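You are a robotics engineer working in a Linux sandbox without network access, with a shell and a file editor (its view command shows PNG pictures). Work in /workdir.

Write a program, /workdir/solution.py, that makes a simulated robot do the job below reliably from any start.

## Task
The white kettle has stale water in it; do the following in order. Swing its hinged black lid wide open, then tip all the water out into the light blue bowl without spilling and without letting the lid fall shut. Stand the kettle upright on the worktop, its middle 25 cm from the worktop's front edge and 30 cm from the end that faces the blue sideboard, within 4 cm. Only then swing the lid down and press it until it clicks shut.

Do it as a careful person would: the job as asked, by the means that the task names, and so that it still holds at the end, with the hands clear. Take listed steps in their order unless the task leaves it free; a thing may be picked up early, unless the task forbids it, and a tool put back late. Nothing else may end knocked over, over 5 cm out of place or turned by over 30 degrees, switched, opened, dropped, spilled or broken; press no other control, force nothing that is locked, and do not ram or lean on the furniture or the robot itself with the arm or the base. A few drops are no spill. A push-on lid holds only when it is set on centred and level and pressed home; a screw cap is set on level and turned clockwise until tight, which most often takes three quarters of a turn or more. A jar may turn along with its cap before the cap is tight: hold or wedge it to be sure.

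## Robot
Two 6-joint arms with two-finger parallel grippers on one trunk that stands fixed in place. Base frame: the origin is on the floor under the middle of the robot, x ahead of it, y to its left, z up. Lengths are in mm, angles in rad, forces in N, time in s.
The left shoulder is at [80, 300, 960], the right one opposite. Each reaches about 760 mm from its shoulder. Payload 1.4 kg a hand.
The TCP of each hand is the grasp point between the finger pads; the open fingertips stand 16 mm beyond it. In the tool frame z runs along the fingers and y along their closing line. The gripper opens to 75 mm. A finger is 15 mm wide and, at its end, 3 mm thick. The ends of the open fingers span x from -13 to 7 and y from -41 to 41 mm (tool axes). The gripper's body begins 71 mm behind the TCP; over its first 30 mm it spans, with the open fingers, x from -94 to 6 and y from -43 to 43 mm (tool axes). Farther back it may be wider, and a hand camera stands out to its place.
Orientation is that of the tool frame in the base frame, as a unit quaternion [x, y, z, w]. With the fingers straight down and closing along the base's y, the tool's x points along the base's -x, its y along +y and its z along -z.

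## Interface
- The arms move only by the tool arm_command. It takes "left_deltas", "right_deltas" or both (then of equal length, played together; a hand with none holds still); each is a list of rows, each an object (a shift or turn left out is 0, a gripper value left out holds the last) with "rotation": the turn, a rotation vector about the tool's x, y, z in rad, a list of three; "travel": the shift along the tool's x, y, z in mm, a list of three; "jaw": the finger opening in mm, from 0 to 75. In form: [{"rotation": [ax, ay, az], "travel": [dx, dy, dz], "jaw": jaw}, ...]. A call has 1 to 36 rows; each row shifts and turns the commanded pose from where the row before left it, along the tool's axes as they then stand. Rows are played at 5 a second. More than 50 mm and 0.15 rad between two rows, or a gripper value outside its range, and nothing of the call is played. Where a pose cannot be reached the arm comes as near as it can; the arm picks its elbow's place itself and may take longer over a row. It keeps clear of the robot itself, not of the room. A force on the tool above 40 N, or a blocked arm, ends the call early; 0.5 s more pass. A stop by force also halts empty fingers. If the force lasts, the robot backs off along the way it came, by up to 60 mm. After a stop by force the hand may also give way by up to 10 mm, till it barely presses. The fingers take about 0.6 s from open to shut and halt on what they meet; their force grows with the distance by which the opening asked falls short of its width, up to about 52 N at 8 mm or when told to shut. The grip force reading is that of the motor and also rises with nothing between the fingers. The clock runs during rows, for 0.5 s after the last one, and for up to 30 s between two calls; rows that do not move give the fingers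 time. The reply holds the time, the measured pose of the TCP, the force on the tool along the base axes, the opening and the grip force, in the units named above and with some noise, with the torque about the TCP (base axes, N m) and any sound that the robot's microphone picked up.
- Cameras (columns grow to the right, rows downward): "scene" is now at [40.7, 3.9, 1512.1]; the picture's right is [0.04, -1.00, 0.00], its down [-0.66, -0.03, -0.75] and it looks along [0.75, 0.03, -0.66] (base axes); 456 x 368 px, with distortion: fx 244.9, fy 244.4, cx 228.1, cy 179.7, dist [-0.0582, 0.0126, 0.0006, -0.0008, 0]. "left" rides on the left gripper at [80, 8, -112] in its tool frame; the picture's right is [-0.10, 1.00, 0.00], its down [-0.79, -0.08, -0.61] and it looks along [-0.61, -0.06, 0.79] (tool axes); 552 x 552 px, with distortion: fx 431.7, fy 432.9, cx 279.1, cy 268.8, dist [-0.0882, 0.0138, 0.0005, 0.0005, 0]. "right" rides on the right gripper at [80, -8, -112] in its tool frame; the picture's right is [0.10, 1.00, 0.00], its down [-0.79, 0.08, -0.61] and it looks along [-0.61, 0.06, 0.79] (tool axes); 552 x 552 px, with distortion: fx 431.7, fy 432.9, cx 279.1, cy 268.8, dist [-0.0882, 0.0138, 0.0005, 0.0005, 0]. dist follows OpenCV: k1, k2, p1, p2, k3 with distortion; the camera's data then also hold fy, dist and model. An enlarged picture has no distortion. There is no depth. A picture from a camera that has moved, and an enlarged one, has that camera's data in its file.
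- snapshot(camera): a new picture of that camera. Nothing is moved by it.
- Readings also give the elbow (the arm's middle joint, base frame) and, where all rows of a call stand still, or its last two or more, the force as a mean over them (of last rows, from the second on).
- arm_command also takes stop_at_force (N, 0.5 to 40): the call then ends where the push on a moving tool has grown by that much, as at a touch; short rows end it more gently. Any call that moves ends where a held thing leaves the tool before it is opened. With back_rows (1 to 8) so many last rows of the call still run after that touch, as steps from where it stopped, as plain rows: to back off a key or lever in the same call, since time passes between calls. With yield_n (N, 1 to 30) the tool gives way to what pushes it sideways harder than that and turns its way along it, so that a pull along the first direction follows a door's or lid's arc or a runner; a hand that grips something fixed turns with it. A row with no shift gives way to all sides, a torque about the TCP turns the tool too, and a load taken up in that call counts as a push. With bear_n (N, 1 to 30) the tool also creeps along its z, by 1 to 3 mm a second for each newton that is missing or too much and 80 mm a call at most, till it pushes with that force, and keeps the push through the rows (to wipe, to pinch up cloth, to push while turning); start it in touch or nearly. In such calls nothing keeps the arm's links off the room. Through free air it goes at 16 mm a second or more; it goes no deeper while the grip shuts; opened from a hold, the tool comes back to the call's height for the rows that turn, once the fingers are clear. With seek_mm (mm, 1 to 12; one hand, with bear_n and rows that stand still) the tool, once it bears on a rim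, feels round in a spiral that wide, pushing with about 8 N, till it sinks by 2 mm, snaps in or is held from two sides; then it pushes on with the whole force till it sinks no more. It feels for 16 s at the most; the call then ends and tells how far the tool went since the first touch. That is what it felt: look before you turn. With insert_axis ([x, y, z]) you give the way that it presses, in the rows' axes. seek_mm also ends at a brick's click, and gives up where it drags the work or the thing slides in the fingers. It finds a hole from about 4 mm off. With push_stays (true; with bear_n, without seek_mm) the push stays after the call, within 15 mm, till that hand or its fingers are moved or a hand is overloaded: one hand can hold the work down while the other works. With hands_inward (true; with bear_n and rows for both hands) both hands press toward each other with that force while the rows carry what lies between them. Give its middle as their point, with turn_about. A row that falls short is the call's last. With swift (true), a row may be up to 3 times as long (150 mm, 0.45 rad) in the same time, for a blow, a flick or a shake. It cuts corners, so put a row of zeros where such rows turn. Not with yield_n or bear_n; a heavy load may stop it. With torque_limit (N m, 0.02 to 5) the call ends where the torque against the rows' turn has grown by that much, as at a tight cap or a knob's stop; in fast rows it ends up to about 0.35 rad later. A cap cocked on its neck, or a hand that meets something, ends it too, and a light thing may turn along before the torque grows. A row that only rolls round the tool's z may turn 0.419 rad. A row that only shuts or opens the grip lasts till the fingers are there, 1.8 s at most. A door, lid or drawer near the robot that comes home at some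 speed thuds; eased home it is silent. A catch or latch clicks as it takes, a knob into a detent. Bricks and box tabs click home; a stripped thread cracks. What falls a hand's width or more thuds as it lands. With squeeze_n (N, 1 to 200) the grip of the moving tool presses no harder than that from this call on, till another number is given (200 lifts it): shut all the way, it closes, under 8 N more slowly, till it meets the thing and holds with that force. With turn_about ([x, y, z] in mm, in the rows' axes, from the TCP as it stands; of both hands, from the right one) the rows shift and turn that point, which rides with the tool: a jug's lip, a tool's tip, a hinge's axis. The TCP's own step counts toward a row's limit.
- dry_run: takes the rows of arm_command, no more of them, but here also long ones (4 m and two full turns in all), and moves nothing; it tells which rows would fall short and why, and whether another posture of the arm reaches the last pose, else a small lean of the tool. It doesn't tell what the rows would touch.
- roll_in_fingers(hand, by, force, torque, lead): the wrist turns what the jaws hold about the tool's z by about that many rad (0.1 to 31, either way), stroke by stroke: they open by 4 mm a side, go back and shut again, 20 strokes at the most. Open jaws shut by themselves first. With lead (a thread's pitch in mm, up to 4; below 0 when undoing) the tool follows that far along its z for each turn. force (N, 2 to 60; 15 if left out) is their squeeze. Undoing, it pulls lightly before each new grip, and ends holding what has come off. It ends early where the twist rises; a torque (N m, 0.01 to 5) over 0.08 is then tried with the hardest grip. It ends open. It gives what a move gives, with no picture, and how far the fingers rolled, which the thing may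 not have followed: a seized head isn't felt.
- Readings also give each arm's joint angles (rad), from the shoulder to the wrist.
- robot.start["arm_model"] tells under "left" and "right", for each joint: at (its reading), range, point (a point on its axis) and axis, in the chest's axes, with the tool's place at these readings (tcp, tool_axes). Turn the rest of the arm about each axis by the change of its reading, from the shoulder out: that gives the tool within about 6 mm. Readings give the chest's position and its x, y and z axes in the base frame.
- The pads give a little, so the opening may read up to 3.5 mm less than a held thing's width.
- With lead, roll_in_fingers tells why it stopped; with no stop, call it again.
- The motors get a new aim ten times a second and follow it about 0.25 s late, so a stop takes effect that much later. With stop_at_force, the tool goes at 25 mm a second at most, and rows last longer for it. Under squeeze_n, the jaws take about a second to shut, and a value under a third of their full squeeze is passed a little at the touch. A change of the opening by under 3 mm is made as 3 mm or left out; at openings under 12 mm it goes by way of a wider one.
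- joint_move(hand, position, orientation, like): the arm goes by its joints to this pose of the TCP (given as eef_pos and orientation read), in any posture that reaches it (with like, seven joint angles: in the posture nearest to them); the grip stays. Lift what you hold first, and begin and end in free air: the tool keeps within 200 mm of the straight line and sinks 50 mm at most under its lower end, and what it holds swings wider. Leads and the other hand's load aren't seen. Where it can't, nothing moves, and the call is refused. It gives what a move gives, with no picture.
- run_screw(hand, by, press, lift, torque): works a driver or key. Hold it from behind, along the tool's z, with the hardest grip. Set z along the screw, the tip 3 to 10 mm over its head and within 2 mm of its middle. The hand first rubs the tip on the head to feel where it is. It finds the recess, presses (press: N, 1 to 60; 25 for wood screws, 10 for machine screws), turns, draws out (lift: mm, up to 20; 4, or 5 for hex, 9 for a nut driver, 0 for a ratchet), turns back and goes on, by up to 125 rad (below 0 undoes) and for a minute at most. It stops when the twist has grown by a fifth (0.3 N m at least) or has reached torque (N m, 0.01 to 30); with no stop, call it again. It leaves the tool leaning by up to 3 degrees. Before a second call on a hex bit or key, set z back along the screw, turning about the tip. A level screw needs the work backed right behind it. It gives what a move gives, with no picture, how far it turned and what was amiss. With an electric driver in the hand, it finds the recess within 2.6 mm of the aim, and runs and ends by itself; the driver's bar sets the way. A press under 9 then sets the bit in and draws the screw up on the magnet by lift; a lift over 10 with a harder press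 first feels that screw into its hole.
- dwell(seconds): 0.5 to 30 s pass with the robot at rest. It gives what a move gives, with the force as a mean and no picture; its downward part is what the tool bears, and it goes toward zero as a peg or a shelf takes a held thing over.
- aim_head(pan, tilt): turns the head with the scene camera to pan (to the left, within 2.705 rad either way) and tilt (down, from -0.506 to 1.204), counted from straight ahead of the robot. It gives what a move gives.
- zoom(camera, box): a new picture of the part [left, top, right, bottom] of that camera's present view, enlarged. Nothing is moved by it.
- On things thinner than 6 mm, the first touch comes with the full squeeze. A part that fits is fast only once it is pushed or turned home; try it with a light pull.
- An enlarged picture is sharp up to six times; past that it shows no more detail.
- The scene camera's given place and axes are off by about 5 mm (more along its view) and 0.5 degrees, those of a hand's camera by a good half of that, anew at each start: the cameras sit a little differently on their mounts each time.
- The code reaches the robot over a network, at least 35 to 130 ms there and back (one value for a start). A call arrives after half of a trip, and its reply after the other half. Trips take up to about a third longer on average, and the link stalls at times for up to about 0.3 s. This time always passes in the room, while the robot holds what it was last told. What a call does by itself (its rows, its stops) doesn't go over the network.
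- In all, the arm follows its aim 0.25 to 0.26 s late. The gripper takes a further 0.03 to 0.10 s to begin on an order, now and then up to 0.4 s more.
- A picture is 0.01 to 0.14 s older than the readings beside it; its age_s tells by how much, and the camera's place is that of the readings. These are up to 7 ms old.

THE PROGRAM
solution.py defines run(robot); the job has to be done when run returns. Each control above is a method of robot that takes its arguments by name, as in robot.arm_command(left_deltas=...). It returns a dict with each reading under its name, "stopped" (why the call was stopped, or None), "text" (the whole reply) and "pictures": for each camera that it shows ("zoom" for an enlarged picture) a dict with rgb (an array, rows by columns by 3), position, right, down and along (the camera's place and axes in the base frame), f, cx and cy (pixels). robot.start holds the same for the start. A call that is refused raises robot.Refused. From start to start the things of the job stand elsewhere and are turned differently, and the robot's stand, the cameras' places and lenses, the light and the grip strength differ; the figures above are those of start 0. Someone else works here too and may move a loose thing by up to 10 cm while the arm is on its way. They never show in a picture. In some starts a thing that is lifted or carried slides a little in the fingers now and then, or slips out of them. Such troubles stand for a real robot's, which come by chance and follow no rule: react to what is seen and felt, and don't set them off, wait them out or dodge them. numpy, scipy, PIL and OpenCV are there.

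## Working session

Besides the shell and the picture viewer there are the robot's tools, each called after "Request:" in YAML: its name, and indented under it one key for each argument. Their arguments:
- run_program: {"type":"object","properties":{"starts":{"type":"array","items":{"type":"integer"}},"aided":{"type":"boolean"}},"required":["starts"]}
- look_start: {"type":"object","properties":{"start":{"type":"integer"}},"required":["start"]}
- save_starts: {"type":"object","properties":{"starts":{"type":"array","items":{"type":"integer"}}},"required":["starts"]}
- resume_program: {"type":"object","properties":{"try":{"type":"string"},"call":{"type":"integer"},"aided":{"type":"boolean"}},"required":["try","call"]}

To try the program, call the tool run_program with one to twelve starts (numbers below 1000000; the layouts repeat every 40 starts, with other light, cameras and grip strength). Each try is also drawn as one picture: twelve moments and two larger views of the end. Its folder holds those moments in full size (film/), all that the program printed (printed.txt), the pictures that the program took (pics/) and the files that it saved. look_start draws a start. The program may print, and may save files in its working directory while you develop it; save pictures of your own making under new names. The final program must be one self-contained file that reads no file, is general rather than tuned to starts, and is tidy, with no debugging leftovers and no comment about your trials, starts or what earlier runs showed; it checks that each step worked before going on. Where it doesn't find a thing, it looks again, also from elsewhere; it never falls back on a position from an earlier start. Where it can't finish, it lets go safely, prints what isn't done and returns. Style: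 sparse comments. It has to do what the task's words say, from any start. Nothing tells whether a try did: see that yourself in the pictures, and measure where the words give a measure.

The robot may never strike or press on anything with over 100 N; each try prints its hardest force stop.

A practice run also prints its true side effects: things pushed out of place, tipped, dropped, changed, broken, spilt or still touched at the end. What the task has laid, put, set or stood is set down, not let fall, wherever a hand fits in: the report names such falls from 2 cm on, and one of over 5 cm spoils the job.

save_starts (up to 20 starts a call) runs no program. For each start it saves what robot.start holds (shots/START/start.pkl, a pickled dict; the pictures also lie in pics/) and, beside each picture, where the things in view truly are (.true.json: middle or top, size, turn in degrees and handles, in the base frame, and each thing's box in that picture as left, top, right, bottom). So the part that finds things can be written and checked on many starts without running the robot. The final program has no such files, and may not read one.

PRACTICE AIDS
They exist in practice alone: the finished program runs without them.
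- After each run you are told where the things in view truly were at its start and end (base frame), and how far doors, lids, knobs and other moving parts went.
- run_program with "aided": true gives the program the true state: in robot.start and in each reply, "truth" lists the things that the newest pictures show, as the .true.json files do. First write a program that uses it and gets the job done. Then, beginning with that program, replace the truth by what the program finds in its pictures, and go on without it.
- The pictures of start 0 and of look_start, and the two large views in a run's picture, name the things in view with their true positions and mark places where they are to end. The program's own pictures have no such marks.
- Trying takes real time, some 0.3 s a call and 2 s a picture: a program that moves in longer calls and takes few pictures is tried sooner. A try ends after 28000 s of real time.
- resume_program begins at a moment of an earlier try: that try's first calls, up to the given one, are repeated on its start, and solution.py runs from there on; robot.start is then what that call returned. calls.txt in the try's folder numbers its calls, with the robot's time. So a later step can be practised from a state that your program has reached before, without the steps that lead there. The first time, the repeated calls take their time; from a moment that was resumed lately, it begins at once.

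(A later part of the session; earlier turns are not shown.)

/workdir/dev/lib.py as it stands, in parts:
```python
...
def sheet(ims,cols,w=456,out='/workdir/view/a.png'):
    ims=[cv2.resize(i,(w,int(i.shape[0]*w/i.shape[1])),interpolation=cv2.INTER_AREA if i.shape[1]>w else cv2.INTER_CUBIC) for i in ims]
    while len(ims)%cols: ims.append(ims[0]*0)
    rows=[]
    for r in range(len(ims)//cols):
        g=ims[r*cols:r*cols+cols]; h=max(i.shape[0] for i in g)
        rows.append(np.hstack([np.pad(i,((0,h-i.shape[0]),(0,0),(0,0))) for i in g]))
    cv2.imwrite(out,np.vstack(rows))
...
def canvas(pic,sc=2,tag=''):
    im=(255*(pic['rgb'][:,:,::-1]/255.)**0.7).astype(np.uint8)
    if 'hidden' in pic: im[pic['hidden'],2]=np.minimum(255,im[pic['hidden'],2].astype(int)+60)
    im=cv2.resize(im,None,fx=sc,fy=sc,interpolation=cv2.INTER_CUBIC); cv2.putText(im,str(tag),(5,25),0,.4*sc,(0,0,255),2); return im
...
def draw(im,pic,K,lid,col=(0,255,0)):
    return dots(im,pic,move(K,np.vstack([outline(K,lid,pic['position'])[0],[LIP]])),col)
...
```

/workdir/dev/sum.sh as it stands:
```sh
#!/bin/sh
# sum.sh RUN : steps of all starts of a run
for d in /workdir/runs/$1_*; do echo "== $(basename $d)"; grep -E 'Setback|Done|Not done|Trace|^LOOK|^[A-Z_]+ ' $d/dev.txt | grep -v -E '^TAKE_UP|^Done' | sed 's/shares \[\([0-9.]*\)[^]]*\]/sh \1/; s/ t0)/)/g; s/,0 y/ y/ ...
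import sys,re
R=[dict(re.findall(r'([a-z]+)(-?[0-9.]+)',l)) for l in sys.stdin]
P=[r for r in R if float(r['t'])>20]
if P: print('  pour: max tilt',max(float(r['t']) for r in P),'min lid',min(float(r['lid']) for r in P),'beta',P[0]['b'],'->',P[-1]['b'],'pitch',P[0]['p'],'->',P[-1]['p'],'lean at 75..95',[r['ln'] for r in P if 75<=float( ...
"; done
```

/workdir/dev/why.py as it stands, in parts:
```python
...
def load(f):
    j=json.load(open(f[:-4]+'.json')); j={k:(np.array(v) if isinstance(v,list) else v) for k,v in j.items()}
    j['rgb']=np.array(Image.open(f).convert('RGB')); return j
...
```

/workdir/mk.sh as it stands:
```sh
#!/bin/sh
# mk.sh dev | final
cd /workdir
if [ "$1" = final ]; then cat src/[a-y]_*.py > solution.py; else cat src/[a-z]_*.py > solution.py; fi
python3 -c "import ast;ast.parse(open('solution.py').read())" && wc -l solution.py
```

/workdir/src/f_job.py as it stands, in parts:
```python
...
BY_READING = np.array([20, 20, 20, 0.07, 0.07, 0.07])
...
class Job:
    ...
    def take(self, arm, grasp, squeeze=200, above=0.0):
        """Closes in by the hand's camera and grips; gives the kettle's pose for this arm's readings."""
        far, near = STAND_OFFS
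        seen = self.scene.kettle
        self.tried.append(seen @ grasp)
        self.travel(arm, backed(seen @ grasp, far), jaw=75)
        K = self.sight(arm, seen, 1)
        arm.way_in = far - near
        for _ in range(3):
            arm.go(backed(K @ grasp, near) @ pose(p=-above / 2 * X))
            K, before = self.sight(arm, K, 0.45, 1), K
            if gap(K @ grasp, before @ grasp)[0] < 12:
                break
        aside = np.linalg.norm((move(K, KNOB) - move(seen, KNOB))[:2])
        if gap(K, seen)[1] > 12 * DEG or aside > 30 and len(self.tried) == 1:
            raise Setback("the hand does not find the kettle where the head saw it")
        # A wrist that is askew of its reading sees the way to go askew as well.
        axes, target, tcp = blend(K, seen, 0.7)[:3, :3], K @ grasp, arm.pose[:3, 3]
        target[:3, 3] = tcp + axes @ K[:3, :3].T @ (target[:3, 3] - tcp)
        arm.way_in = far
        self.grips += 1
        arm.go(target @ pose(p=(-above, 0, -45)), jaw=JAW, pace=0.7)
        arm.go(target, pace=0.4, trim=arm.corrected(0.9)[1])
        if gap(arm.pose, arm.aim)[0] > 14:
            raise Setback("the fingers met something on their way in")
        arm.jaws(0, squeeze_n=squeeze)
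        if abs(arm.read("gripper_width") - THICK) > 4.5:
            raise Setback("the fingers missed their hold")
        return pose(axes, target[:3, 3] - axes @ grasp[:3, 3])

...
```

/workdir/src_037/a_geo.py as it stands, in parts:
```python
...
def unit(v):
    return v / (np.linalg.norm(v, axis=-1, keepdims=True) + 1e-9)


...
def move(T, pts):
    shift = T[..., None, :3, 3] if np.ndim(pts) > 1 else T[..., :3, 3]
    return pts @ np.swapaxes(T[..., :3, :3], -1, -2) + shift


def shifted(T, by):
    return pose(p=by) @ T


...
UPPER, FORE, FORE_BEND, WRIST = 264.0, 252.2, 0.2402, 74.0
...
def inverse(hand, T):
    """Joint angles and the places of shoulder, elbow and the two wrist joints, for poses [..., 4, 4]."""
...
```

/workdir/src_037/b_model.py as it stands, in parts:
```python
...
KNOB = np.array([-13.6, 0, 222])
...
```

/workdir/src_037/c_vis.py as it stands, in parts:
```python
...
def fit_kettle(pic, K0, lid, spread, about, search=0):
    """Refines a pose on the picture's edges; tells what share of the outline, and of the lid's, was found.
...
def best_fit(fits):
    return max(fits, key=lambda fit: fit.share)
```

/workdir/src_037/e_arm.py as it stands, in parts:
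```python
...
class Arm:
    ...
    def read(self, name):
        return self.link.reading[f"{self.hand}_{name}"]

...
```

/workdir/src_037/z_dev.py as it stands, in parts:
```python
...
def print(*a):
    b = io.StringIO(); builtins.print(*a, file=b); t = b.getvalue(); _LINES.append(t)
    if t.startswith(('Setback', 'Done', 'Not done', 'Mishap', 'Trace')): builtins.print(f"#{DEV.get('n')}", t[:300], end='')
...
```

Request:
run_program:
  starts: [4035,4034,5027,5032,5038,5003]
  aided: true

```text
start 4035: the program ran to its end; ended at 405 s after 337 calls; force stops 0; side effects: none; picture: runs/039_start4035/film.png
truly, at the start (base frame, mm): kettle lid middle [621.0, 41.0, 1109.0], turned to -0.0 degrees (shut 0.0, open 82.0); kettle middle [644.0, 57.0, 1008.0], turned 36.0 degrees; bowl middle [766.0, -221.0, 951.0], turned -4.0 degrees
truly, at the end (base frame, mm): kettle lid middle [713.0, 123.0, 1109.0], turned to -0.0 degrees (shut 0.0, open 82.0); kettle middle [700.0, 98.0, 1008.0], turned -118.0 degrees; bowl middle [766.0, -221.0, 951.0], turned -4.0 degrees
truly, parts that move: kettle lid turns from 0 (shut) to 82 (open) degrees: -0 at the start, -0 to 82 on the way, -0 at the end; spray bottle trigger turns from 0 (shut) to 20 (open) degrees: -0 at the start, -0 to -0 on the way, -0 at the end; kettle switch turns from 0 (shut) to 14 (open) degrees: 0 at the start, 0 to 0 on the way, 0 at the end; tap spout turns from 0 (shut) to 60 (open) degrees: 0 at the start, 0 to 0 on the way, 0 at the end
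#337 Done: the kettle is empty, stands on its place, and its lid has clicked shut.

start 4034: the program ran to its end; ended at 323 s after 280 calls; force stops 0; side effects: none; picture: runs/039_start4034/film.png
truly, at the start (base frame, mm): kettle lid middle [637.0, 181.0, 1109.0], turned to -0.0 degrees (shut 0.0, open 82.0); kettle middle [609.0, 184.0, 1008.0], turned 174.0 degrees; bowl middle [589.0, -136.0, 951.0], turned -46.0 degrees; left sink counter worktop top [738.0, 73.0, 910.0], turned -90.0 degrees; kettle switch middle [594.0, 283.0, 932.0], turned to -0.0 degrees (shut 0.0, open 14.0); sink counter cupboard door middle [477.0, 128.0, 515.0], turned to 0.0 degrees (shut 0.0, open 94.0)
truly, at the end (base frame, mm): kettle lid middle [689.0, 172.0, 1109.0], turned to -0.0 degrees (shut 0.0, open 82.0); kettle middle [684.0, 145.0, 1008.0], turned -100.0 degrees; bowl middle [589.0, -136.0, 951.0], turned -46.0 degrees
truly, parts that move: kettle lid turns from 0 (shut) to 82 (open) degrees: -0 at the start, -0 to 82 on the way, -0 at the end; kettle switch turns from 0 (shut) to 14 (open) degrees: -0 at the start, -0 to -0 on the way, 0 at the end; sink counter cupboard door turns from 0 (shut) to 94 (open) degrees: 0 at the start, 0 to 0 on the way, 0 at the end; spray bottle trigger turns from 0 (shut) to 20 (open) degrees: -0 at the start, -0 to -0 on the way, -0 at the end; tap spout turns from 0 (shut) to 60 (open) degrees: 0 at the start, 0 to 0 on the way, 0 at the end
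#45 Setback: the kettle does not show where it was expected.
#280 Done: the kettle is empty, stands on its place, and its lid has clicked shut.

start 5027: the program ran to its end; ended at 389 s after 333 calls; force stops 0; side effects: none; picture: runs/039_start5027/film.png
truly, at the start (base frame, mm): kettle lid middle [570.0, -31.0, 1109.0], turned to -0.0 degrees (shut 0.0, open 82.0); kettle middle [578.0, -4.0, 1008.0], turned 75.0 degrees; bowl middle [762.0, -255.0, 951.0], turned 75.0 degrees
truly, at the end (base frame, mm): kettle lid middle [714.0, 121.0, 1109.0], turned to -0.0 degrees (shut 0.0, open 82.0); kettle middle [702.0, 96.0, 1008.0], turned -114.0 degrees; bowl middle [762.0, -255.0, 951.0], turned 75.0 degrees
truly, parts that move: kettle lid turns from 0 (shut) to 82 (open) degrees: -0 at the start, -0 to 82 on the way, -0 at the end; spray bottle trigger turns from 0 (shut) to 20 (open) degrees: -0 at the start, -0 to -0 on the way, -0 at the end; kettle switch turns from 0 (shut) to 14 (open) degrees: 0 at the start, 0 to 0 on the way, 0 at the end; tap spout turns from 0 (shut) to 60 (open) degrees: 0 at the start, 0 to 0 on the way, 0 at the end
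#333 Done: the kettle is empty, stands on its place, and its lid has clicked shut.

start 5032: the program ran to its end; ended at 370 s after 333 calls; force stops 0; side effects: none; picture: runs/039_start5032/film.png
truly, at the start (base frame, mm): kettle lid middle [608.0, 101.0, 1109.0], turned to -0.0 degrees (shut 0.0, open 82.0); kettle middle [581.0, 94.0, 1008.0], turned -163.0 degrees; bowl middle [623.0, -221.0, 951.0], turned -98.0 degrees; left sink counter worktop top [788.0, 23.0, 910.0], turned -90.0 degrees; kettle switch middle [530.0, 179.0, 932.0], turned to -0.0 degrees (shut 0.0, open 14.0)
truly, at the end (base frame, mm): kettle lid middle [718.0, 120.0, 1109.0], turned to -0.0 degrees (shut 0.0, open 82.0); kettle middle [704.0, 96.0, 1008.0], turned -120.0 degrees; bowl middle [623.0, -221.0, 951.0], turned -98.0 degrees
truly, parts that move: kettle lid turns from 0 (shut) to 82 (open) degrees: -0 at the start, -0 to 82 on the way, -0 at the end; kettle switch turns from 0 (shut) to 14 (open) degrees: -0 at the start, -0 to -0 on the way, 0 at the end; spray bottle trigger turns from 0 (shut) to 20 (open) degrees: -0 at the start, -0 to -0 on the way, -0 at the end; tap spout turns from 0 (shut) to 60 (open) degrees: 0 at the start, 0 to 0 on the way, 0 at the end
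#333 Done: the kettle is empty, stands on its place, and its lid has clicked shut.

start 5038: the program ran to its end; ended at 454 s after 366 calls; force stops 0; side effects: none; picture: runs/039_start5038/film.png
truly, at the start (base frame, mm): kettle lid middle [638.0, 109.0, 1109.0], turned to -0.0 degrees (shut 0.0, open 82.0); kettle middle [629.0, 135.0, 1008.0], turned 111.0 degrees; bowl middle [749.0, -238.0, 951.0], turned -8.0 degrees; left sink counter worktop top [788.0, 23.0, 910.0], turned -90.0 degrees
truly, at the end (base frame, mm): kettle lid middle [721.0, 121.0, 1109.0], turned to -0.0 degrees (shut 0.0, open 82.0); kettle middle [708.0, 95.0, 1008.0], turned -115.0 degrees; bowl middle [749.0, -238.0, 951.0], turned -8.0 degrees
truly, parts that move: kettle lid turns from 0 (shut) to 82 (open) degrees: -0 at the start, -0 to 82 on the way, -0 at the end; kettle switch turns from 0 (shut) to 14 (open) degrees: -0 at the start, -0 to -0 on the way, 0 at the end; spray bottle trigger turns from 0 (shut) to 20 (open) degrees: -0 at the start, -0 to -0 on the way, -0 at the end; tap spout turns from 0 (shut) to 60 (open) degrees: 0 at the start, 0 to 0 on the way, 0 at the end
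#366 Done: the kettle is empty, stands on its place, and its lid has clicked shut.

start 5003: the program ran to its end; ended at 411 s after 341 calls; force stops 0; side effects: none; picture: runs/039_start5003/film.png
truly, at the start (base frame, mm): kettle lid middle [642.0, 130.0, 1109.0], turned to -0.0 degrees (shut 0.0, open 82.0); kettle middle [661.0, 150.0, 1008.0], turned 47.0 degrees; bowl middle [781.0, -139.0, 951.0], turned -12.0 degrees; sink counter cupboard door middle [527.0, 178.0, 515.0], turned to 0.0 degrees (shut 0.0, open 94.0)
truly, at the end (base frame, mm): kettle lid middle [729.0, 212.0, 1109.0], turned to -0.0 degrees (shut 0.0, open 82.0); kettle middle [719.0, 186.0, 1008.0], turned -111.0 degrees; bowl middle [781.0, -139.0, 951.0], turned -12.0 degrees
truly, parts that move: kettle lid turns from 0 (shut) to 82 (open) degrees: -0 at the start, -0 to 82 on the way, -0 at the end; sink counter cupboard door turns from 0 (shut) to 94 (open) degrees: 0 at the start, 0 to 0 on the way, 0 at the end; spray bottle trigger turns from 0 (shut) to 20 (open) degrees: -0 at the start, -0 to -0 on the way, -0 at the end; kettle switch turns from 0 (shut) to 14 (open) degrees: 0 at the start, 0 to 0 on the way, 0 at the end; tap spout turns from 0 (shut) to 60 (open) degrees: 0 at the start, 0 to 0 on the way, 0 at the end; tap lever turns from 0 (shut) to 40 (open) degrees: -0 at the start, -0 to -0 on the way, -0 at the end
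#341 Done: the kettle is empty, stands on its place, and its lid has clicked shut.
```

```bash
cd /workdir && dev/sum.sh 039 | grep -v -E '^(TWIST|OPEN|POUR|CARRY)' | cut -c1-150; tail -32 runs/039_start4035/dev.txt | cut -c1-190; grep -n -B12 -A8 'Setback' runs/039_start4034/dev.txt | cut -c1-170
```

```text
== 039_start4034
LOOK K(633,178 y174) lid 0 sh 0.83 off 78 ready -6.35 | true (640,181 y174) lid -0.0
LOOK K(628,174 y-102) lid 0 sh 0.85 off 52 ready 0.87 | true (636,176 y-102) lid -0.0
LOOK K(628,175 y-102) lid 82 sh 0.84 off 53 ready 0.87 | true (635,176 y-102) lid 81.8
Setback: the kettle does not show where it was expected.
LOOK K(628,175 y-102) lid 82 sh 0.84 off 53 ready 0.57 | true (635,176 y-102) lid 81.8
STAND_DOWN (664,167 y-100) 
LOOK K(677,174 y-100) lid 82 sh 0.83 off 24 ready -0.94 | true (683,176 y-99) lid 81.8
SHUT_LID 
LOOK K(682,173 y-101) lid 0 sh 0.83 off 25 ready -1.14 | true (689,175 y-100) lid -0.0
  pour: max tilt 108.0 min lid 80.9 beta 20 -> 16 pitch 7 -> 4 lean at 75..95 ['-28', '-29', '-27']
== 039_start4035
LOOK K(635,40 y36) lid 0 sh 0.71 off 127 ready -7.01 | true (619,39 y36) lid -0.0
LOOK K(645,58 y-44) lid 0 sh 0.77 off 110 ready -1.34 | true (629,56 y-44) lid -0.0
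LOOK K(621,67 y-126) lid 0 sh 0.82 off 156 ready 1.00 | true (604,65 y-126) lid -0.0
LOOK K(632,64 y-129) lid 82 sh 0.8 off 147 ready 1.15 | true (615,62 y-129) lid 81.8
STAND_DOWN (605,104 y-120) 
LOOK K(604,103 y-120) lid 82 sh 0.83 off 159 ready 1.73 | true (588,100 y-120) lid 81.8
STAND_DOWN (738,126 y-120) 
LOOK K(741,125 y-121) lid 82 sh 0.86 off 22 ready -1.14 | true (724,122 y-121) lid 81.9
SHUT_LID 
LOOK K(732,129 y-117) lid 0 sh 0.84 off 29 ready -1.14 | true (715,126 y-118) lid -0.0
  pour: max tilt 108.0 min lid 80.9 beta 23 -> 18 pitch 12 -> 8 lean at 75..95 ['-25', '-28', '-29']
== 039_start5003
LOOK K(645,128 y47) lid 0 sh 0.76 off 118 ready -7.06 | true (640,127 y47) lid -0.0
LOOK K(623,146 y-36) lid 0 sh 0.81 off 126 ready -1.34 | true (619,145 y-37) lid -0.0
LOOK K(590,163 y-118) lid 0 sh 0.83 off 174 ready 1.00 | true (585,162 y-118) lid -0.0
LOOK K(597,159 y-120) lid 82 sh 0.85 off 170 ready 1.40 | true (592,156 y-121) lid 81.8
STAND_DOWN (675,144 y-100) 
LOOK K(670,142 y-100) lid 82 sh 0.84 off 116 ready 0.52 | true (664,140 y-100) lid 82.0
STAND_DOWN (740,219 y-110) 
LOOK K(739,218 y-110) lid 82 sh 0.84 off 17 ready -1.14 | true (734,215 y-111) lid 81.8
SHUT_LID 
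LOOK K(734,218 y-110) lid 0 sh 0.84 off 19 ready -1.14 | true (730,215 y-111) lid -0.0
  pour: max tilt 107.0 min lid 80.7 beta 20 -> -11 pitch 8 -> -1 lean at 75..95 ['-24', '-24', '-23', '-22']
== 039_start5027
LOOK K(572,-33 y75) lid 0 sh 0.81 off 212 ready -7.74 | true (570,-34 y75) lid -0.0
LOOK K(578,-42 y162) lid 0 sh 0.84 off 230 ready -6.75 | true (575,-43 y163) lid -0.0
LOOK K(572,-47 y-142) lid 0 sh 0.81 off 252 ready 1.00 | true (570,-48 y-141) lid -0.0
LOOK K(579,-50 y-144) lid 82 sh 0.79 off 250 ready 0.60 | true (576,-52 y-144) lid 82.0
STAND_DOWN (694,85 y-120) 
LOOK K(698,86 y-120) lid 82 sh 0.86 off 69 ready 0.70 | true (694,83 y-121) lid 81.8
STAND_DOWN (724,126 y-115) 
LOOK K(723,127 y-115) lid 82 sh 0.84 off 25 ready -1.14 | true (718,124 y-115) lid 81.8
SHUT_LID 
LOOK K(720,127 y-114) lid 0 sh 0.85 off 28 ready -1.14 | true (715,125 y-114) lid -0.0
  pour: max tilt 108.0 min lid 80.9 beta 21 -> 15 pitch 14 -> 11 lean at 75..95 ['-28', '-26', '-29', '-27']
== 039_start5032
LOOK K(624,108 y-163) lid 0 sh 0.83 off 148 ready -5.45 | true (610,103 y-163) lid -0.0
LOOK K(625,102 y-131) lid 0 sh 0.87 off 140 ready 1.00 | true (612,96 y-131) lid -0.0
LOOK K(629,99 y-130) lid 82 sh 0.81 off 137 ready 1.17 | true (616,94 y-130) lid 82.0
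STAND_DOWN (602,107 y-120) 
LOOK K(605,105 y-121) lid 82 sh 0.82 off 156 ready 1.60 | true (592,99 y-120) lid 81.9
STAND_DOWN (734,129 y-120) 
LOOK K(735,129 y-120) lid 82 sh 0.84 off 24 ready -1.14 | true (720,124 y-120) lid 81.8
SHUT_LID 
LOOK K(735,128 y-121) lid 0 sh 0.85 off 25 ready -1.14 | true (720,123 y-120) lid -0.0
  pour: max tilt 108.0 min lid 80.9 beta 18 -> 11 pitch 14 -> 10 lean at 75..95 ['-26', '-27', '-26']
== 039_start5038
LOOK K(642,96 y110) lid 0 sh 0.82 off 106 ready -7.70 | true (640,106 y111) lid -0.0
LOOK K(636,109 y31) lid 0 sh 0.83 off 98 ready -6.18 | true (634,119 y32) lid -0.0
LOOK K(620,114 y-53) lid 0 sh 0.8 off 114 ready -1.14 | true (618,122 y-52) lid -0.0
LOOK K(626,121 y-128) lid 0 sh 0.85 off 126 ready 0.87 | true (623,130 y-128) lid -0.0
LOOK K(629,120 y-129) lid 82 sh 0.82 off 124 ready 0.87 | true (626,128 y-128) lid 82.0
STAND_DOWN (693,92 y-110) 
LOOK K(692,92 y-109) lid 82 sh 0.83 off 59 ready 0.87 | true (689,101 y-109) lid 81.9
STAND_DOWN (723,113 y-115) 
LOOK K(724,114 y-115) lid 82 sh 0.83 off 24 ready -1.14 | true (720,124 y-114) lid 81.8
SHUT_LID 
LOOK K(725,113 y-116) lid 0 sh 0.83 off 23 ready -1.14 | true (721,123 y-115) lid -0.0
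  pour: max tilt 107.0 min lid 80.5 beta 21 -> -1 pitch 9 -> 1 lean at 75..95 ['-24', '-19', '-29', '-27']
   #308 t350 l 0r p[ 661   11 1030] e[-1  0 -7][0 1 0] ld0.57 lag80 F[ 6 -2 -3] w21.6 g58 | z1 t1 ln58 lid81.8 b-0 p14
   #309 t350 l 0r p[ 661   10 1029] e[-1  0 -6][0 1 0] ld0.47 lag66 F[ 1 -1 -4] w21.6 g58 | z1 t1 ln64 lid81.8 b-0 p14
   #310 t351 l 0r p[ 661   10 1028] e[-1 -1 -6][0 1 0] ld0.38 lag54 F[ 1  0 -4] w21.6 g58 | z1 t0 ln100 lid81.8 b-0 p15
   #311 t352 l 0r p[ 661   10 1027] e[-1  0 -5][ 0  1 -1] ld0.28 lag41 F[ 1 -1 -2] w21.6 g58 | z0 t0 ln-0 lid81.8 b-1 p15
   #312 t353 l 0r p[ 662   10 1026] e[ 0  0 -4][0 1 0] ld0.19 lag28 F[ 5 -2  0] w21.6 g58 | z0 t0 ln-0 lid81.8 b-1 p15
   #313 t353 l 0r p[ 661    8 1025] e[-1 -2 -3][0 1 0] ld0.09 lag15 F[ 5 -2  2] w21.6 g58 | z0 t0 ln-0 lid81.8 b-1 p15
   #314 t354 l 0r p[ 661    8 1025] e[-1 -1 -2][ 0  1 -1] ld0.00 lag2 F[ 5 -1  1] w21.6 g58 | z0 t0 ln-0 lid81.8 b-1 p15
   #315 t356 l 4r p[ 661    9 1024] e[0 0 0][0 0 0] ld0.00 lag1 F[-1  0 -1] w21.6 g58
   #316 t357 l 1r p[ 661    9 1024] e[0 0 0][0 0 0] ld0.00 lag0 F[ 2 -1  0] w46.6 g0
   #317 t359 l 9r p[ 542   80 1055] e[ 1 -2 -6][0 1 0] ld0.00 lag7 F[ 4 -3  1] w46.6 g0
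   #318 t364 l 23r p[ 273  554 1130] e[1 2 0][0 0 0] ld0.00 lag2 F[1 1 0] w46.6 g0
   #319 t365 l 0r p[ 274  554 1130] e[1 1 0][0 0 0] ld0.00 lag2 F[ 1  0 -1] w46.6 g0
  find_bowl [ 787. -220.] score 0.47 [766.0, -221.0, 951.0]
LOOK K(741,125,0 y-121 t0) lid 82 shares [0.86, 0.86, 0.85] goal [745. 104.] off 22 ready -1.14 | true (724,122,0 y-121 t0) lid 81.9
SHUT_LID 
   #322 t375 l 26r p[ 586  137 1155] e[-2  2  0][0 0 0] ld0.00 lag3 F[-2  0  1] w74.6 g0
  sight shares [0.73, 0.72, 0.72] moved [-31   0  27][-1 -3  1]
   #324 t380 l 4r p[ 602  102 1192] e[-2  2  2][0 0 0] ld0.00 lag3 F[-5  3 -1] w74.6 g0
  sight shares [0.75, 0.74, 0.74] moved [ 1 -1 -2][0 0 0]
   #326 t382 l 4r p[ 633   79 1200] e[-4  3  4][ 0 -1  0] ld0.00 lag6 F[-6  3 -1] w46.6 g0
   #327 t384 l 7r p[ 677   60 1209] e[-1  0  2][0 0 0] ld0.00 lag7 F[-6  3 -2] w46.6 g0
   #328 t386 l 1r p[ 679   60 1206] e[ 1 -1 -1][0 1 1] ld0.00 lag4 F[-4  3  0] w21.8 g22
   #329 t393 l 33r p[ 721  133 1151] e[-1  0 -2][0 1 1] ld0.00 lag4 F[-9  2  0] w21.8 g21
   #330 t395 l 4r p[ 722  133 1146] e[ 0 -1 -7][0 1 1] ld-0.30 lag42 F[ 3 -2  6] w21.8 g21 heard: click
   #331 t396 l 4r p[ 721  132 1149] e[0 0 3][ 0 -1  0] ld0.00 lag3 F[ 8 -1  3] w21.8 g21
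   #332 t397 l 1r p[ 722  133 1148] e[0 1 2][0 0 0] ld0.00 lag2 F[4 0 2] w46.9 g0
   #333 t400 l 9r p[ 584  170 1134] e[ 2 -1 -7][0 1 0] ld0.00 lag7 F[ 4 -2  1] w46.9 g0
   #334 t404 l 20r p[ 274  555 1132] e[1 2 2][ 1  0 -1] ld0.00 lag3 F[ 1 -1  0] w46.9 g0
   #335 t405 l 0r p[ 274  554 1131] e[2 1 1][0 0 0] ld0.00 lag2 F[ 0  2 -1] w46.9 g0
  find_bowl [ 788. -220.] score 0.48 [766.0, -221.0, 951.0]
LOOK K(732,129,0 y-117 t0) lid 0 shares [0.84, 0.61, 0.61] goal [746. 103.] off 29 ready -1.14 | true (715,126,0 y-118 t0) lid -0.0
Done: the kettle is empty, stands on its place, and its lid has clicked shut.
37-   #35 t76 l 18r p[ 635  105 1180] e[2 6 1][-2  1  1] ld0.00 lag8 F[ 3 -1  3] w21.7 g22
38-   #36 t78 l 4r p[ 635  106 1180] e[0 1 0][0 0 0] ld0.00 lag1 F[-1  1  0] w21.7 g22
39-   #37 t79 l 1r p[ 635  106 1180] e[0 1 0][0 0 0] ld0.00 lag1 F[-1  1 -1] w46.8 g0
40-   #38 t81 l 9r p[ 495  124 1179] e[ 4 -1 -3][0 1 0] ld0.00 lag5 F[ 4 -2  0] w46.8 g0
41-   #39 t82 l 4r p[ 405  136 1186] e[ 2 -2  3][-1  0  0] ld0.00 lag4 F[ 3 -2  2] w46.8 g0
42-   #40 t88 l 23r p[ 272  554 1127] e[ 0  1 -3][0 1 0] ld0.00 lag3 F[ 0 -1 -4] w46.8 g0
43-   #41 t88 l 0r p[ 272  554 1127] e[ 0  1 -3][0 0 0] ld0.00 lag3 F[ 0  0 -2] w46.8 g0
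44-  find_bowl [ 578. -138.] score 0.50 [589.0, -136.0, 951.0]
45-LOOK K(628,175,0 y-102 t0) lid 82 shares [0.84, 0.84, 0.67] goal [674. 149.] off 53 ready 0.87 | true (635,176,0 y-102 t0) lid 81.8
46-POUR 
47-TAKE_UP 
48-   #44 t97 r 28r p[ 484   32 1039] e[-1 -3  2][0 0 0] ld0.00 lag3 F[-1 -1  0] w75.0 g0
49:Setback: the kettle does not show where it was expected.
50-   #46 t106 r 28r p[ 275 -555 1133] e[ 2 -2  3][0 0 0] ld0.00 lag5 F[2 0 2] w75.0 g0
51-   #47 t106 r 0r p[ 274 -554 1134] e[ 2 -2  4][0 0 0] ld0.00 lag4 F[ 3 -1  2] w75.0 g0
52-  find_bowl [ 578. -138.] score 0.50 [589.0, -136.0, 951.0]
53-LOOK K(628,175,0 y-102 t0) lid 82 shares [0.84, 0.84, 0.68] goal [674. 149.] off 53 ready 0.57 | true (635,176,0 y-102 t0) lid 81.8
54-POUR 
55-TAKE_UP 
56-   #50 t115 r 28r p[ 484   31 1037] e[-2 -3  0][0 0 0] ld0.00 lag3 F[-3 -2  0] w75.0 g0
57-  sight shares [0.8, 0.26, 0.15] moved [-17   4  53][ 5 -4  0]
```

```bash
cd /workdir && cat > /tmp/f.py <<'E'
exec(open('/workdir/dev/lib.py').read())
def unpack(F):
    pic=dict(F['pic']); pic['rgb']=cv2.imdecode(F['png'],1); h,w=pic['rgb'].shape[:2]
    pic['hidden']=np.unpackbits(F['hidden'])[:h*w].reshape(h,w)>0; return pic
L=pickle.load(open('/workdir/runs/039_start4034/log.pkl','rb')); ims=[]
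for F in L['fits']:
    if F['n'] in (45,51):
        pic=unpack(F); t=F['tries'][0]; K=t['K0']; knob=t['about']; ray=unit(knob-pic['position'])
        print(F['n'],[round(x['share'],2) for x in F['tries']])
        for doubt in (1,1.4,1.7):
            t0=time.time(); fs=[fit_kettle(pic,shifted(K,ray*doubt*off),t['lid0'],BY_READING*doubt,knob,int(51*doubt)) for off in (0,-14,14)]
            print('  ',doubt,[round(f.share,2) for f in fs],round(time.time()-t0,1),(move(best_fit(fs).kettle,KNOB)-knob).round())
        ims.append(draw(draw(canvas(pic,1),pic,K,t['lid0'],(0,0,255)),pic,best_fit(fs).kettle,t['lid0']))
sheet(ims,2,552,'/workdir/view/s4034.png')
def spare(hand,T):
    j=inverse(hand,T)[1]; return UPPER+FORE-np.linalg.norm(j[...,2,:]-j[...,0,:],axis=-1)
for f in sorted(glob.glob('/workdir/runs/03[469]_*/log.pkl')):
    M=pickle.load(open(f,'rb'))['moves']; P=[m for m in M if m['load']<-0.1]
    print(f.split('/')[3],[round(spare(m['h'],m['aim'])) for m in P],end='; ')
E
python3 /tmp/f.py
```

```text
45 [np.float64(0.25), np.float64(0.1), np.float64(0.25)]
   1 [np.float64(0.24), np.float64(0.18), np.float64(0.78)] 3.5 [-17.   4.  53.]
   1.4 [np.float64(0.8), np.float64(0.23), np.float64(0.8)] 6.8 [-18.   3.  53.]
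   1.7 [np.float64(0.79), np.float64(0.8), np.float64(0.79)] 7.1 [-19.   3.  54.]
51 [np.float64(0.26), np.float64(0.15), np.float64(0.8)]
   1 [np.float64(0.25), np.float64(0.15), np.float64(0.79)] 2.9 [-17.   4.  53.]
   1.4 [np.float64(0.8), np.float64(0.82), np.float64(0.8)] 4.3 [-19.   3.  54.]
   1.7 [np.float64(0.8), np.float64(0.8), np.float64(0.79)] 6.8 [-19.   3.  54.]
034_start1008 [25]; 034_start1024 [63]; 034_start1030 [71]; 034_start79 [46]; 036_start2000 [67]; 036_start2001 [64]; 036_start2002 [18]; 036_start2003 [19]; 036_start2004 [60]; 036_start2007 [56]; 036_start2009 [38]; 036_start2011 [58]; 036_start2013 [38]; 036_start2014 [54]; 036_start2017 [70]; 036_start2021 [47]; 039_start4034 [63]; 039_start4035 [40]; 039_start5003 [24]; 039_start5027 [42]; 039_start5032 [30]; 039_start5038 [27, 27]; 
```

View /workdir/view/s4034.png

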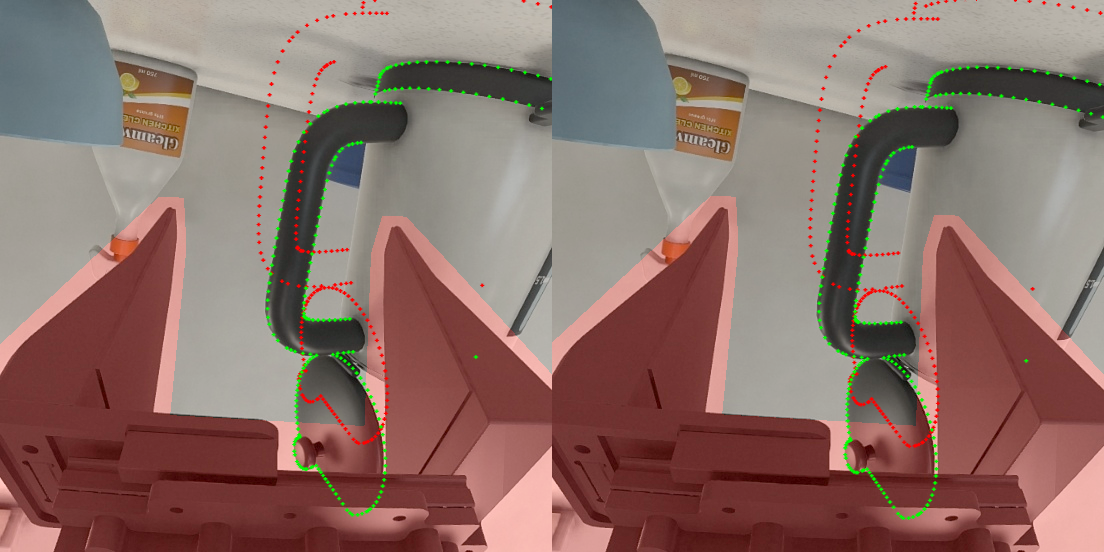

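```bash
cd /workdir && sed -i 's/K = self.sight(arm, seen, 1)$/K = self.sight(arm, seen, 1, 1.7)/' src/f_job.py && grep -n 'self.sight' src/f_job.py && ./mk.sh final && cp solution.py dev/solution_040.py; awk 'length>130' solution.py
```

```text
141:        K = self.sight(arm, seen, 1, 1.7)
145:            K, before = self.sight(arm, K, 0.45, 1), K
1279 solution.py
        ways = np.array([[shifted(K, shift * u + (LOW + (HIGH - LOW) * u) * Z) for u in (0.25, 0.5, 0.75, 1)] for shift in shifts])
        stands = np.array([standing(*self.goal[:2], yaw * DEG) @ pose(p=nudge) for yaw in range(-150, -39, 5) for nudge in nudges])
            fit = best_fit(fit_kettle(pic, shifted(K, ray * doubt * off), self.scene.lid, BY_READING * doubt, knob, int(51 * doubt))
```

Request:
run_program:
  starts: [6035,6037,6038,6039,6000,6001,6002,6004,6007,6009,6013,6034]
  aided: false

```text
start 6035: the program ran to its end; ended at 409 s after 345 calls; force stops 0; side effects: none; picture: runs/040_start6035/film.png
truly, at the start (base frame, mm): kettle lid middle [621.0, 41.0, 1109.0], turned to -0.0 degrees (shut 0.0, open 82.0); kettle middle [644.0, 57.0, 1008.0], turned 36.0 degrees; bowl middle [766.0, -221.0, 951.0], turned -4.0 degrees
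truly, at the end (base frame, mm): kettle lid middle [723.0, 114.0, 1109.0], turned to -0.0 degrees (shut 0.0, open 82.0); kettle middle [709.0, 90.0, 1008.0], turned -119.0 degrees; bowl middle [766.0, -221.0, 951.0], turned -4.0 degrees
truly, parts that move: kettle lid turns from 0 (shut) to 82 (open) degrees: -0 at the start, -0 to 82 on the way, -0 at the end; spray bottle trigger turns from 0 (shut) to 20 (open) degrees: -0 at the start, -0 to -0 on the way, -0 at the end; kettle switch turns from 0 (shut) to 14 (open) degrees: 0 at the start, 0 to 0 on the way, 0 at the end; tap spout turns from 0 (shut) to 60 (open) degrees: 0 at the start, 0 to 0 on the way, 0 at the end
Done: the kettle is empty, stands on its place, and its lid has clicked shut.

start 6037: the program ran to its end; ended at 448 s after 364 calls; force stops 0; side effects: none; picture: runs/040_start6037/film.png
truly, at the start (base frame, mm): kettle lid middle [560.0, 126.0, 1109.0], turned to -0.0 degrees (shut 0.0, open 82.0); kettle middle [545.0, 149.0, 1008.0], turned 123.0 degrees; bowl middle [537.0, -143.0, 951.0], turned 48.0 degrees; left sink counter worktop top [738.0, 73.0, 910.0], turned -90.0 degrees; kettle switch middle [613.0, 222.0, 932.0], turned to -0.0 degrees (shut 0.0, open 14.0); sink counter cupboard door middle [477.0, 128.0, 515.0], turned to 0.0 degrees (shut 0.0, open 94.0)
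truly, at the end (base frame, mm): kettle lid middle [683.0, 158.0, 1109.0], turned to -0.0 degrees (shut 0.0, open 82.0); kettle middle [669.0, 133.0, 1008.0], turned -120.0 degrees; bowl middle [537.0, -143.0, 951.0], turned 48.0 degrees
truly, parts that move: kettle lid turns from 0 (shut) to 82 (open) degrees: -0 at the start, -0 to 82 on the way, -0 at the end; kettle switch turns from 0 (shut) to 14 (open) degrees: -0 at the start, -0 to -0 on the way, 0 at the end; sink counter cupboard door turns from 0 (shut) to 94 (open) degrees: 0 at the start, 0 to 0 on the way, 0 at the end; spray bottle trigger turns from 0 (shut) to 20 (open) degrees: -0 at the start, -0 to -0 on the way, -0 at the end; tap spout turns from 0 (shut) to 60 (open) degrees: 0 at the start, 0 to 0 on the way, 0 at the end
Done: the kettle is empty, stands on its place, and its lid has clicked shut.

start 6038: the program ran to its end; ended at 465 s after 376 calls; force stops 0; side effects: none; picture: runs/040_start6038/film.png
truly, at the start (base frame, mm): kettle lid middle [638.0, 109.0, 1109.0], turned to -0.0 degrees (shut 0.0, open 82.0); kettle middle [629.0, 135.0, 1008.0], turned 111.0 degrees; bowl middle [749.0, -238.0, 951.0], turned -8.0 degrees; left sink counter worktop top [788.0, 23.0, 910.0], turned -90.0 degrees
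truly, at the end (base frame, mm): kettle lid middle [722.0, 119.0, 1109.0], turned to -0.0 degrees (shut 0.0, open 82.0); kettle middle [707.0, 96.0, 1008.0], turned -121.0 degrees; bowl middle [749.0, -238.0, 951.0], turned -8.0 degrees
truly, parts that move: kettle lid turns from 0 (shut) to 82 (open) degrees: -0 at the start, -0 to 82 on the way, -0 at the end; kettle switch turns from 0 (shut) to 14 (open) degrees: -0 at the start, -0 to -0 on the way, 0 at the end; spray bottle trigger turns from 0 (shut) to 20 (open) degrees: -0 at the start, -0 to -0 on the way, -0 at the end; tap spout turns from 0 (shut) to 60 (open) degrees: 0 at the start, 0 to 0 on the way, 0 at the end
Done: the kettle is empty, stands on its place, and its lid has clicked shut.

start 6039: the program ran to its end; ended at 539 s after 433 calls; force stops 0; side effects: none; picture: runs/040_start6039/film.png
truly, at the start (base frame, mm): kettle lid middle [640.0, 196.0, 1109.0], turned to -0.0 degrees (shut 0.0, open 82.0); kettle middle [623.0, 219.0, 1008.0], turned 129.0 degrees; bowl middle [627.0, -245.0, 951.0], turned -149.0 degrees; left sink counter worktop top [738.0, 23.0, 910.0], turned -90.0 degrees; kettle switch middle [684.0, 298.0, 932.0], turned to -0.0 degrees (shut 0.0, open 14.0)
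truly, at the end (base frame, mm): kettle lid middle [686.0, 112.0, 1109.0], turned to -0.0 degrees (shut 0.0, open 82.0); kettle middle [676.0, 86.0, 1008.0], turned -109.0 degrees; bowl middle [627.0, -245.0, 951.0], turned -149.0 degrees; left sink counter worktop top [738.0, 23.0, 910.0], turned -90.0 degrees
truly, parts that move: kettle lid turns from 0 (shut) to 82 (open) degrees: -0 at the start, -0 to 82 on the way, -0 at the end; kettle switch turns from 0 (shut) to 14 (open) degrees: -0 at the start, -0 to -0 on the way, 0 at the end; spray bottle trigger turns from 0 (shut) to 20 (open) degrees: -0 at the start, -0 to -0 on the way, -0 at the end; tap spout turns from 0 (shut) to 60 (open) degrees: 0 at the start, 0 to 0 on the way, 0 at the end; tap lever turns from 0 (shut) to 40 (open) degrees: -0 at the start, -0 to -0 on the way, -0 at the end
Done: the kettle is empty, stands on its place, and its lid has clicked shut.

start 6000: the program ran to its end; ended at 378 s after 336 calls; force stops 0; side effects: none; picture: runs/040_start6000/film.png
truly, at the start (base frame, mm): kettle lid middle [585.0, 285.0, 1109.0], turned to -0.0 degrees (shut 0.0, open 82.0); kettle middle [613.0, 288.0, 1008.0], turned 7.0 degrees; bowl middle [549.0, -199.0, 951.0], turned 17.0 degrees; left sink counter worktop top [738.0, 73.0, 910.0], turned -90.0 degrees; kettle switch middle [648.0, 195.0, 932.0], turned to -0.0 degrees (shut 0.0, open 14.0); sink counter cupboard door middle [477.0, 128.0, 515.0], turned to 0.0 degrees (shut 0.0, open 94.0)
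truly, at the end (base frame, mm): kettle lid middle [685.0, 164.0, 1109.0], turned to -0.0 degrees (shut 0.0, open 82.0); kettle middle [676.0, 138.0, 1008.0], turned -107.0 degrees; bowl middle [549.0, -199.0, 951.0], turned 17.0 degrees; left sink counter worktop top [738.0, 73.0, 910.0], turned -90.0 degrees
truly, parts that move: kettle lid turns from 0 (shut) to 82 (open) degrees: -0 at the start, -0 to 82 on the way, -0 at the end; kettle switch turns from 0 (shut) to 14 (open) degrees: -0 at the start, -0 to -0 on the way, 0 at the end; sink counter cupboard door turns from 0 (shut) to 94 (open) degrees: 0 at the start, 0 to 0 on the way, 0 at the end; spray bottle trigger turns from 0 (shut) to 20 (open) degrees: -0 at the start, -0 to -0 on the way, -0 at the end; tap spout turns from 0 (shut) to 60 (open) degrees: 0 at the start, 0 to 0 on the way, 0 at the end
Done: the kettle is empty, stands on its place, and its lid has clicked shut.

start 6001: the program ran to its end; ended at 378 s after 320 calls; force stops 0; side effects: none; picture: runs/040_start6001/film.png
truly, at the start (base frame, mm): kettle lid middle [590.0, 268.0, 1109.0], turned to -0.0 degrees (shut 0.0, open 82.0); kettle middle [590.0, 240.0, 1008.0], turned -88.0 degrees; bowl middle [545.0, -112.0, 951.0], turned 147.0 degrees; left sink counter worktop top [738.0, 73.0, 910.0], turned -90.0 degrees; kettle switch middle [494.0, 212.0, 932.0], turned to -0.0 degrees (shut 0.0, open 14.0); sink counter cupboard door middle [477.0, 128.0, 515.0], turned to 0.0 degrees (shut 0.0, open 94.0)
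truly, at the end (base frame, mm): kettle lid middle [679.0, 162.0, 1109.0], turned to -0.0 degrees (shut 0.0, open 82.0); kettle middle [669.0, 136.0, 1008.0], turned -109.0 degrees; bowl middle [545.0, -112.0, 951.0], turned 147.0 degrees; left sink counter worktop top [738.0, 73.0, 910.0], turned -90.0 degrees
truly, parts that move: kettle lid turns from 0 (shut) to 82 (open) degrees: -0 at the start, -0 to 82 on the way, -0 at the end; kettle switch turns from 0 (shut) to 14 (open) degrees: -0 at the start, -0 to -0 on the way, 0 at the end; sink counter cupboard door turns from 0 (shut) to 94 (open) degrees: 0 at the start, 0 to 0 on the way, 0 at the end; spray bottle trigger turns from 0 (shut) to 20 (open) degrees: -0 at the start, -0 to -0 on the way, -0 at the end; tap spout turns from 0 (shut) to 60 (open) degrees: 0 at the start, 0 to 0 on the way, 0 at the end
Done: the kettle is empty, stands on its place, and its lid has clicked shut.

start 6002: the program ran to its end; ended at 359 s after 320 calls; force stops 0; side effects: none; picture: runs/040_start6002/film.png
truly, at the start (base frame, mm): kettle lid middle [624.0, 91.0, 1109.0], turned to -0.0 degrees (shut 0.0, open 82.0); kettle middle [597.0, 82.0, 1008.0], turned -160.0 degrees; bowl middle [709.0, -234.0, 951.0], turned -157.0 degrees; kettle switch middle [542.0, 165.0, 932.0], turned to -0.0 degrees (shut 0.0, open 14.0); sink counter cupboard door middle [527.0, 128.0, 515.0], turned to 0.0 degrees (shut 0.0, open 94.0)
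truly, at the end (base frame, mm): kettle lid middle [725.0, 171.0, 1109.0], turned to -0.0 degrees (shut 0.0, open 82.0); kettle middle [715.0, 145.0, 1008.0], turned -111.0 degrees; bowl middle [709.0, -234.0, 951.0], turned -157.0 degrees
truly, parts that move: kettle lid turns from 0 (shut) to 82 (open) degrees: -0 at the start, -0 to 82 on the way, -0 at the end; kettle switch turns from 0 (shut) to 14 (open) degrees: -0 at the start, -0 to -0 on the way, 0 at the end; sink counter cupboard door turns from 0 (shut) to 94 (open) degrees: 0 at the start, 0 to 0 on the way, 0 at the end; spray bottle trigger turns from 0 (shut) to 20 (open) degrees: -0 at the start, -0 to -0 on the way, -0 at the end; tap spout turns from 0 (shut) to 60 (open) degrees: 0 at the start, 0 to 0 on the way, 0 at the end
Done: the kettle is empty, stands on its place, and its lid has clicked shut.

start 6004: the program ran to its end; ended at 397 s after 339 calls; force stops 0; side effects: none; picture: runs/040_start6004/film.png
truly, at the start (base frame, mm): kettle lid middle [597.0, 72.0, 1109.0], turned to -0.0 degrees (shut 0.0, open 82.0); kettle middle [624.0, 79.0, 1008.0], turned 17.0 degrees; bowl middle [545.0, -221.0, 951.0], turned -98.0 degrees; sink counter cupboard door middle [477.0, 128.0, 515.0], turned to 0.0 degrees (shut 0.0, open 94.0)
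truly, at the end (base frame, mm): kettle lid middle [682.0, 162.0, 1109.0], turned to -0.0 degrees (shut 0.0, open 82.0); kettle middle [673.0, 135.0, 1008.0], turned -108.0 degrees; bowl middle [545.0, -221.0, 951.0], turned -98.0 degrees; left sink counter worktop top [738.0, 73.0, 910.0], turned -90.0 degrees
truly, parts that move: kettle lid turns from 0 (shut) to 82 (open) degrees: -0 at the start, -0 to 82 on the way, -0 at the end; sink counter cupboard door turns from 0 (shut) to 94 (open) degrees: 0 at the start, 0 to 0 on the way, 0 at the end; kettle switch turns from 0 (shut) to 14 (open) degrees: -0 at the start, -0 to -0 on the way, -0 at the end; spray bottle trigger turns from 0 (shut) to 20 (open) degrees: -0 at the start, -0 to -0 on the way, -0 at the end; tap spout turns from 0 (shut) to 60 (open) degrees: 0 at the start, 0 to 0 on the way, 0 at the end
Done: the kettle is empty, stands on its place, and its lid has clicked shut.

start 6007: the program ran to its end; ended at 384 s after 340 calls; force stops 0; side effects: none; picture: runs/040_start6007/film.png
truly, at the start (base frame, mm): kettle lid middle [585.0, 231.0, 1109.0], turned to -0.0 degrees (shut 0.0, open 82.0); kettle middle [592.0, 204.0, 1008.0], turned -73.0 degrees; bowl middle [639.0, -210.0, 951.0], turned 87.0 degrees; left sink counter worktop top [738.0, 73.0, 910.0], turned -90.0 degrees; kettle switch middle [507.0, 153.0, 932.0], turned to -0.0 degrees (shut 0.0, open 14.0); sink counter cupboard door middle [477.0, 128.0, 515.0], turned to 0.0 degrees (shut 0.0, open 94.0)
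truly, at the end (base frame, mm): kettle lid middle [681.0, 164.0, 1109.0], turned to -0.0 degrees (shut 0.0, open 82.0); kettle middle [670.0, 138.0, 1008.0], turned -110.0 degrees; bowl middle [639.0, -210.0, 951.0], turned 87.0 degrees; left sink counter worktop top [738.0, 73.0, 910.0], turned -90.0 degrees
truly, parts that move: kettle lid turns from 0 (shut) to 82 (open) degrees: -0 at the start, -0 to 82 on the way, -0 at the end; kettle switch turns from 0 (shut) to 14 (open) degrees: -0 at the start, -0 to -0 on the way, 0 at the end; sink counter cupboard door turns from 0 (shut) to 94 (open) degrees: 0 at the start, 0 to 0 on the way, 0 at the end; spray bottle trigger turns from 0 (shut) to 20 (open) degrees: -0 at the start, -0 to -0 on the way, -0 at the end; tap spout turns from 0 (shut) to 60 (open) degrees: 0 at the start, 0 to 0 on the way, 0 at the end; tap lever turns from 0 (shut) to 40 (open) degrees: -0 at the start, -0 to -0 on the way, -0 at the end
Not done: keeping the lid from falling shut. All else is done.

start 6009: the program ran to its end; ended at 412 s after 348 calls; force stops 0; side effects: none; picture: runs/040_start6009/film.png
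truly, at the start (base frame, mm): kettle lid middle [623.0, -11.0, 1109.0], turned to -0.0 degrees (shut 0.0, open 82.0); kettle middle [597.0, 1.0, 1008.0], turned 156.0 degrees; bowl middle [673.0, -303.0, 951.0], turned -103.0 degrees; kettle switch middle [615.0, 99.0, 932.0], turned to -0.0 degrees (shut 0.0, open 14.0)
truly, at the end (base frame, mm): kettle lid middle [692.0, 59.0, 1109.0], turned to -0.0 degrees (shut 0.0, open 82.0); kettle middle [683.0, 33.0, 1008.0], turned -108.0 degrees; bowl middle [673.0, -303.0, 951.0], turned -103.0 degrees; left sink counter worktop top [738.0, -27.0, 910.0], turned -90.0 degrees
truly, parts that move: kettle lid turns from 0 (shut) to 82 (open) degrees: -0 at the start, -0 to 82 on the way, -0 at the end; kettle switch turns from 0 (shut) to 14 (open) degrees: -0 at the start, -0 to -0 on the way, 0 at the end; spray bottle trigger turns from 0 (shut) to 20 (open) degrees: -0 at the start, -0 to -0 on the way, -0 at the end; tap spout turns from 0 (shut) to 60 (open) degrees: 0 at the start, 0 to 0 on the way, 0 at the end
Done: the kettle is empty, stands on its place, and its lid has clicked shut.

start 6013: the program ran to its end; ended at 384 s after 302 calls; force stops 0; side effects: none; picture: runs/040_start6013/film.png
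truly, at the start (base frame, mm): kettle lid middle [632.0, 70.0, 1109.0], turned to -0.0 degrees (shut 0.0, open 82.0); kettle middle [605.0, 79.0, 1008.0], turned 162.0 degrees; bowl middle [721.0, -295.0, 951.0], turned 62.0 degrees; left sink counter worktop top [738.0, -27.0, 910.0], turned -90.0 degrees; kettle switch middle [612.0, 178.0, 932.0], turned to -0.0 degrees (shut 0.0, open 14.0)
truly, at the end (base frame, mm): kettle lid middle [681.0, 60.0, 1109.0], turned to -0.0 degrees (shut 0.0, open 82.0); kettle middle [675.0, 33.0, 1008.0], turned -101.0 degrees; bowl middle [721.0, -295.0, 951.0], turned 62.0 degrees; left sink counter worktop top [738.0, -27.0, 910.0], turned -90.0 degrees
truly, parts that move: kettle lid turns from 0 (shut) to 82 (open) degrees: -0 at the start, -0 to 82 on the way, -0 at the end; kettle switch turns from 0 (shut) to 14 (open) degrees: -0 at the start, -0 to -0 on the way, 0 at the end; spray bottle trigger turns from 0 (shut) to 20 (open) degrees: -0 at the start, -0 to -0 on the way, -0 at the end; tap spout turns from 0 (shut) to 60 (open) degrees: 0 at the start, 0 to 0 on the way, 0 at the end
Setback: the hand does not find the kettle where the head saw it.
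Setback: the hand does not find the kettle where the head saw it.
Done: the kettle is empty, stands on its place, and its lid has clicked shut.

start 6034: the program ran to its end; ended at 317 s after 268 calls; force stops 0; side effects: none; picture: runs/040_start6034/film.png
truly, at the start (base frame, mm): kettle lid middle [637.0, 181.0, 1109.0], turned to -0.0 degrees (shut 0.0, open 82.0); kettle middle [609.0, 184.0, 1008.0], turned 174.0 degrees; bowl middle [589.0, -136.0, 951.0], turned -46.0 degrees; left sink counter worktop top [738.0, 73.0, 910.0], turned -90.0 degrees; kettle switch middle [594.0, 283.0, 932.0], turned to -0.0 degrees (shut 0.0, open 14.0); sink counter cupboard door middle [477.0, 128.0, 515.0], turned to 0.0 degrees (shut 0.0, open 94.0)
truly, at the end (base frame, mm): kettle lid middle [691.0, 170.0, 1109.0], turned to -0.0 degrees (shut 0.0, open 82.0); kettle middle [683.0, 143.0, 1008.0], turned -106.0 degrees; bowl middle [589.0, -136.0, 951.0], turned -46.0 degrees
truly, parts that move: kettle lid turns from 0 (shut) to 82 (open) degrees: -0 at the start, -0 to 82 on the way, -0 at the end; kettle switch turns from 0 (shut) to 14 (open) degrees: -0 at the start, -0 to -0 on the way, 0 at the end; sink counter cupboard door turns from 0 (shut) to 94 (open) degrees: 0 at the start, 0 to 0 on the way, 0 at the end; spray bottle trigger turns from 0 (shut) to 20 (open) degrees: -0 at the start, -0 to -0 on the way, -0 at the end; tap spout turns from 0 (shut) to 60 (open) degrees: 0 at the start, 0 to 0 on the way, 0 at the end
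Done: the kettle is empty, stands on its place, and its lid has clicked shut.
```

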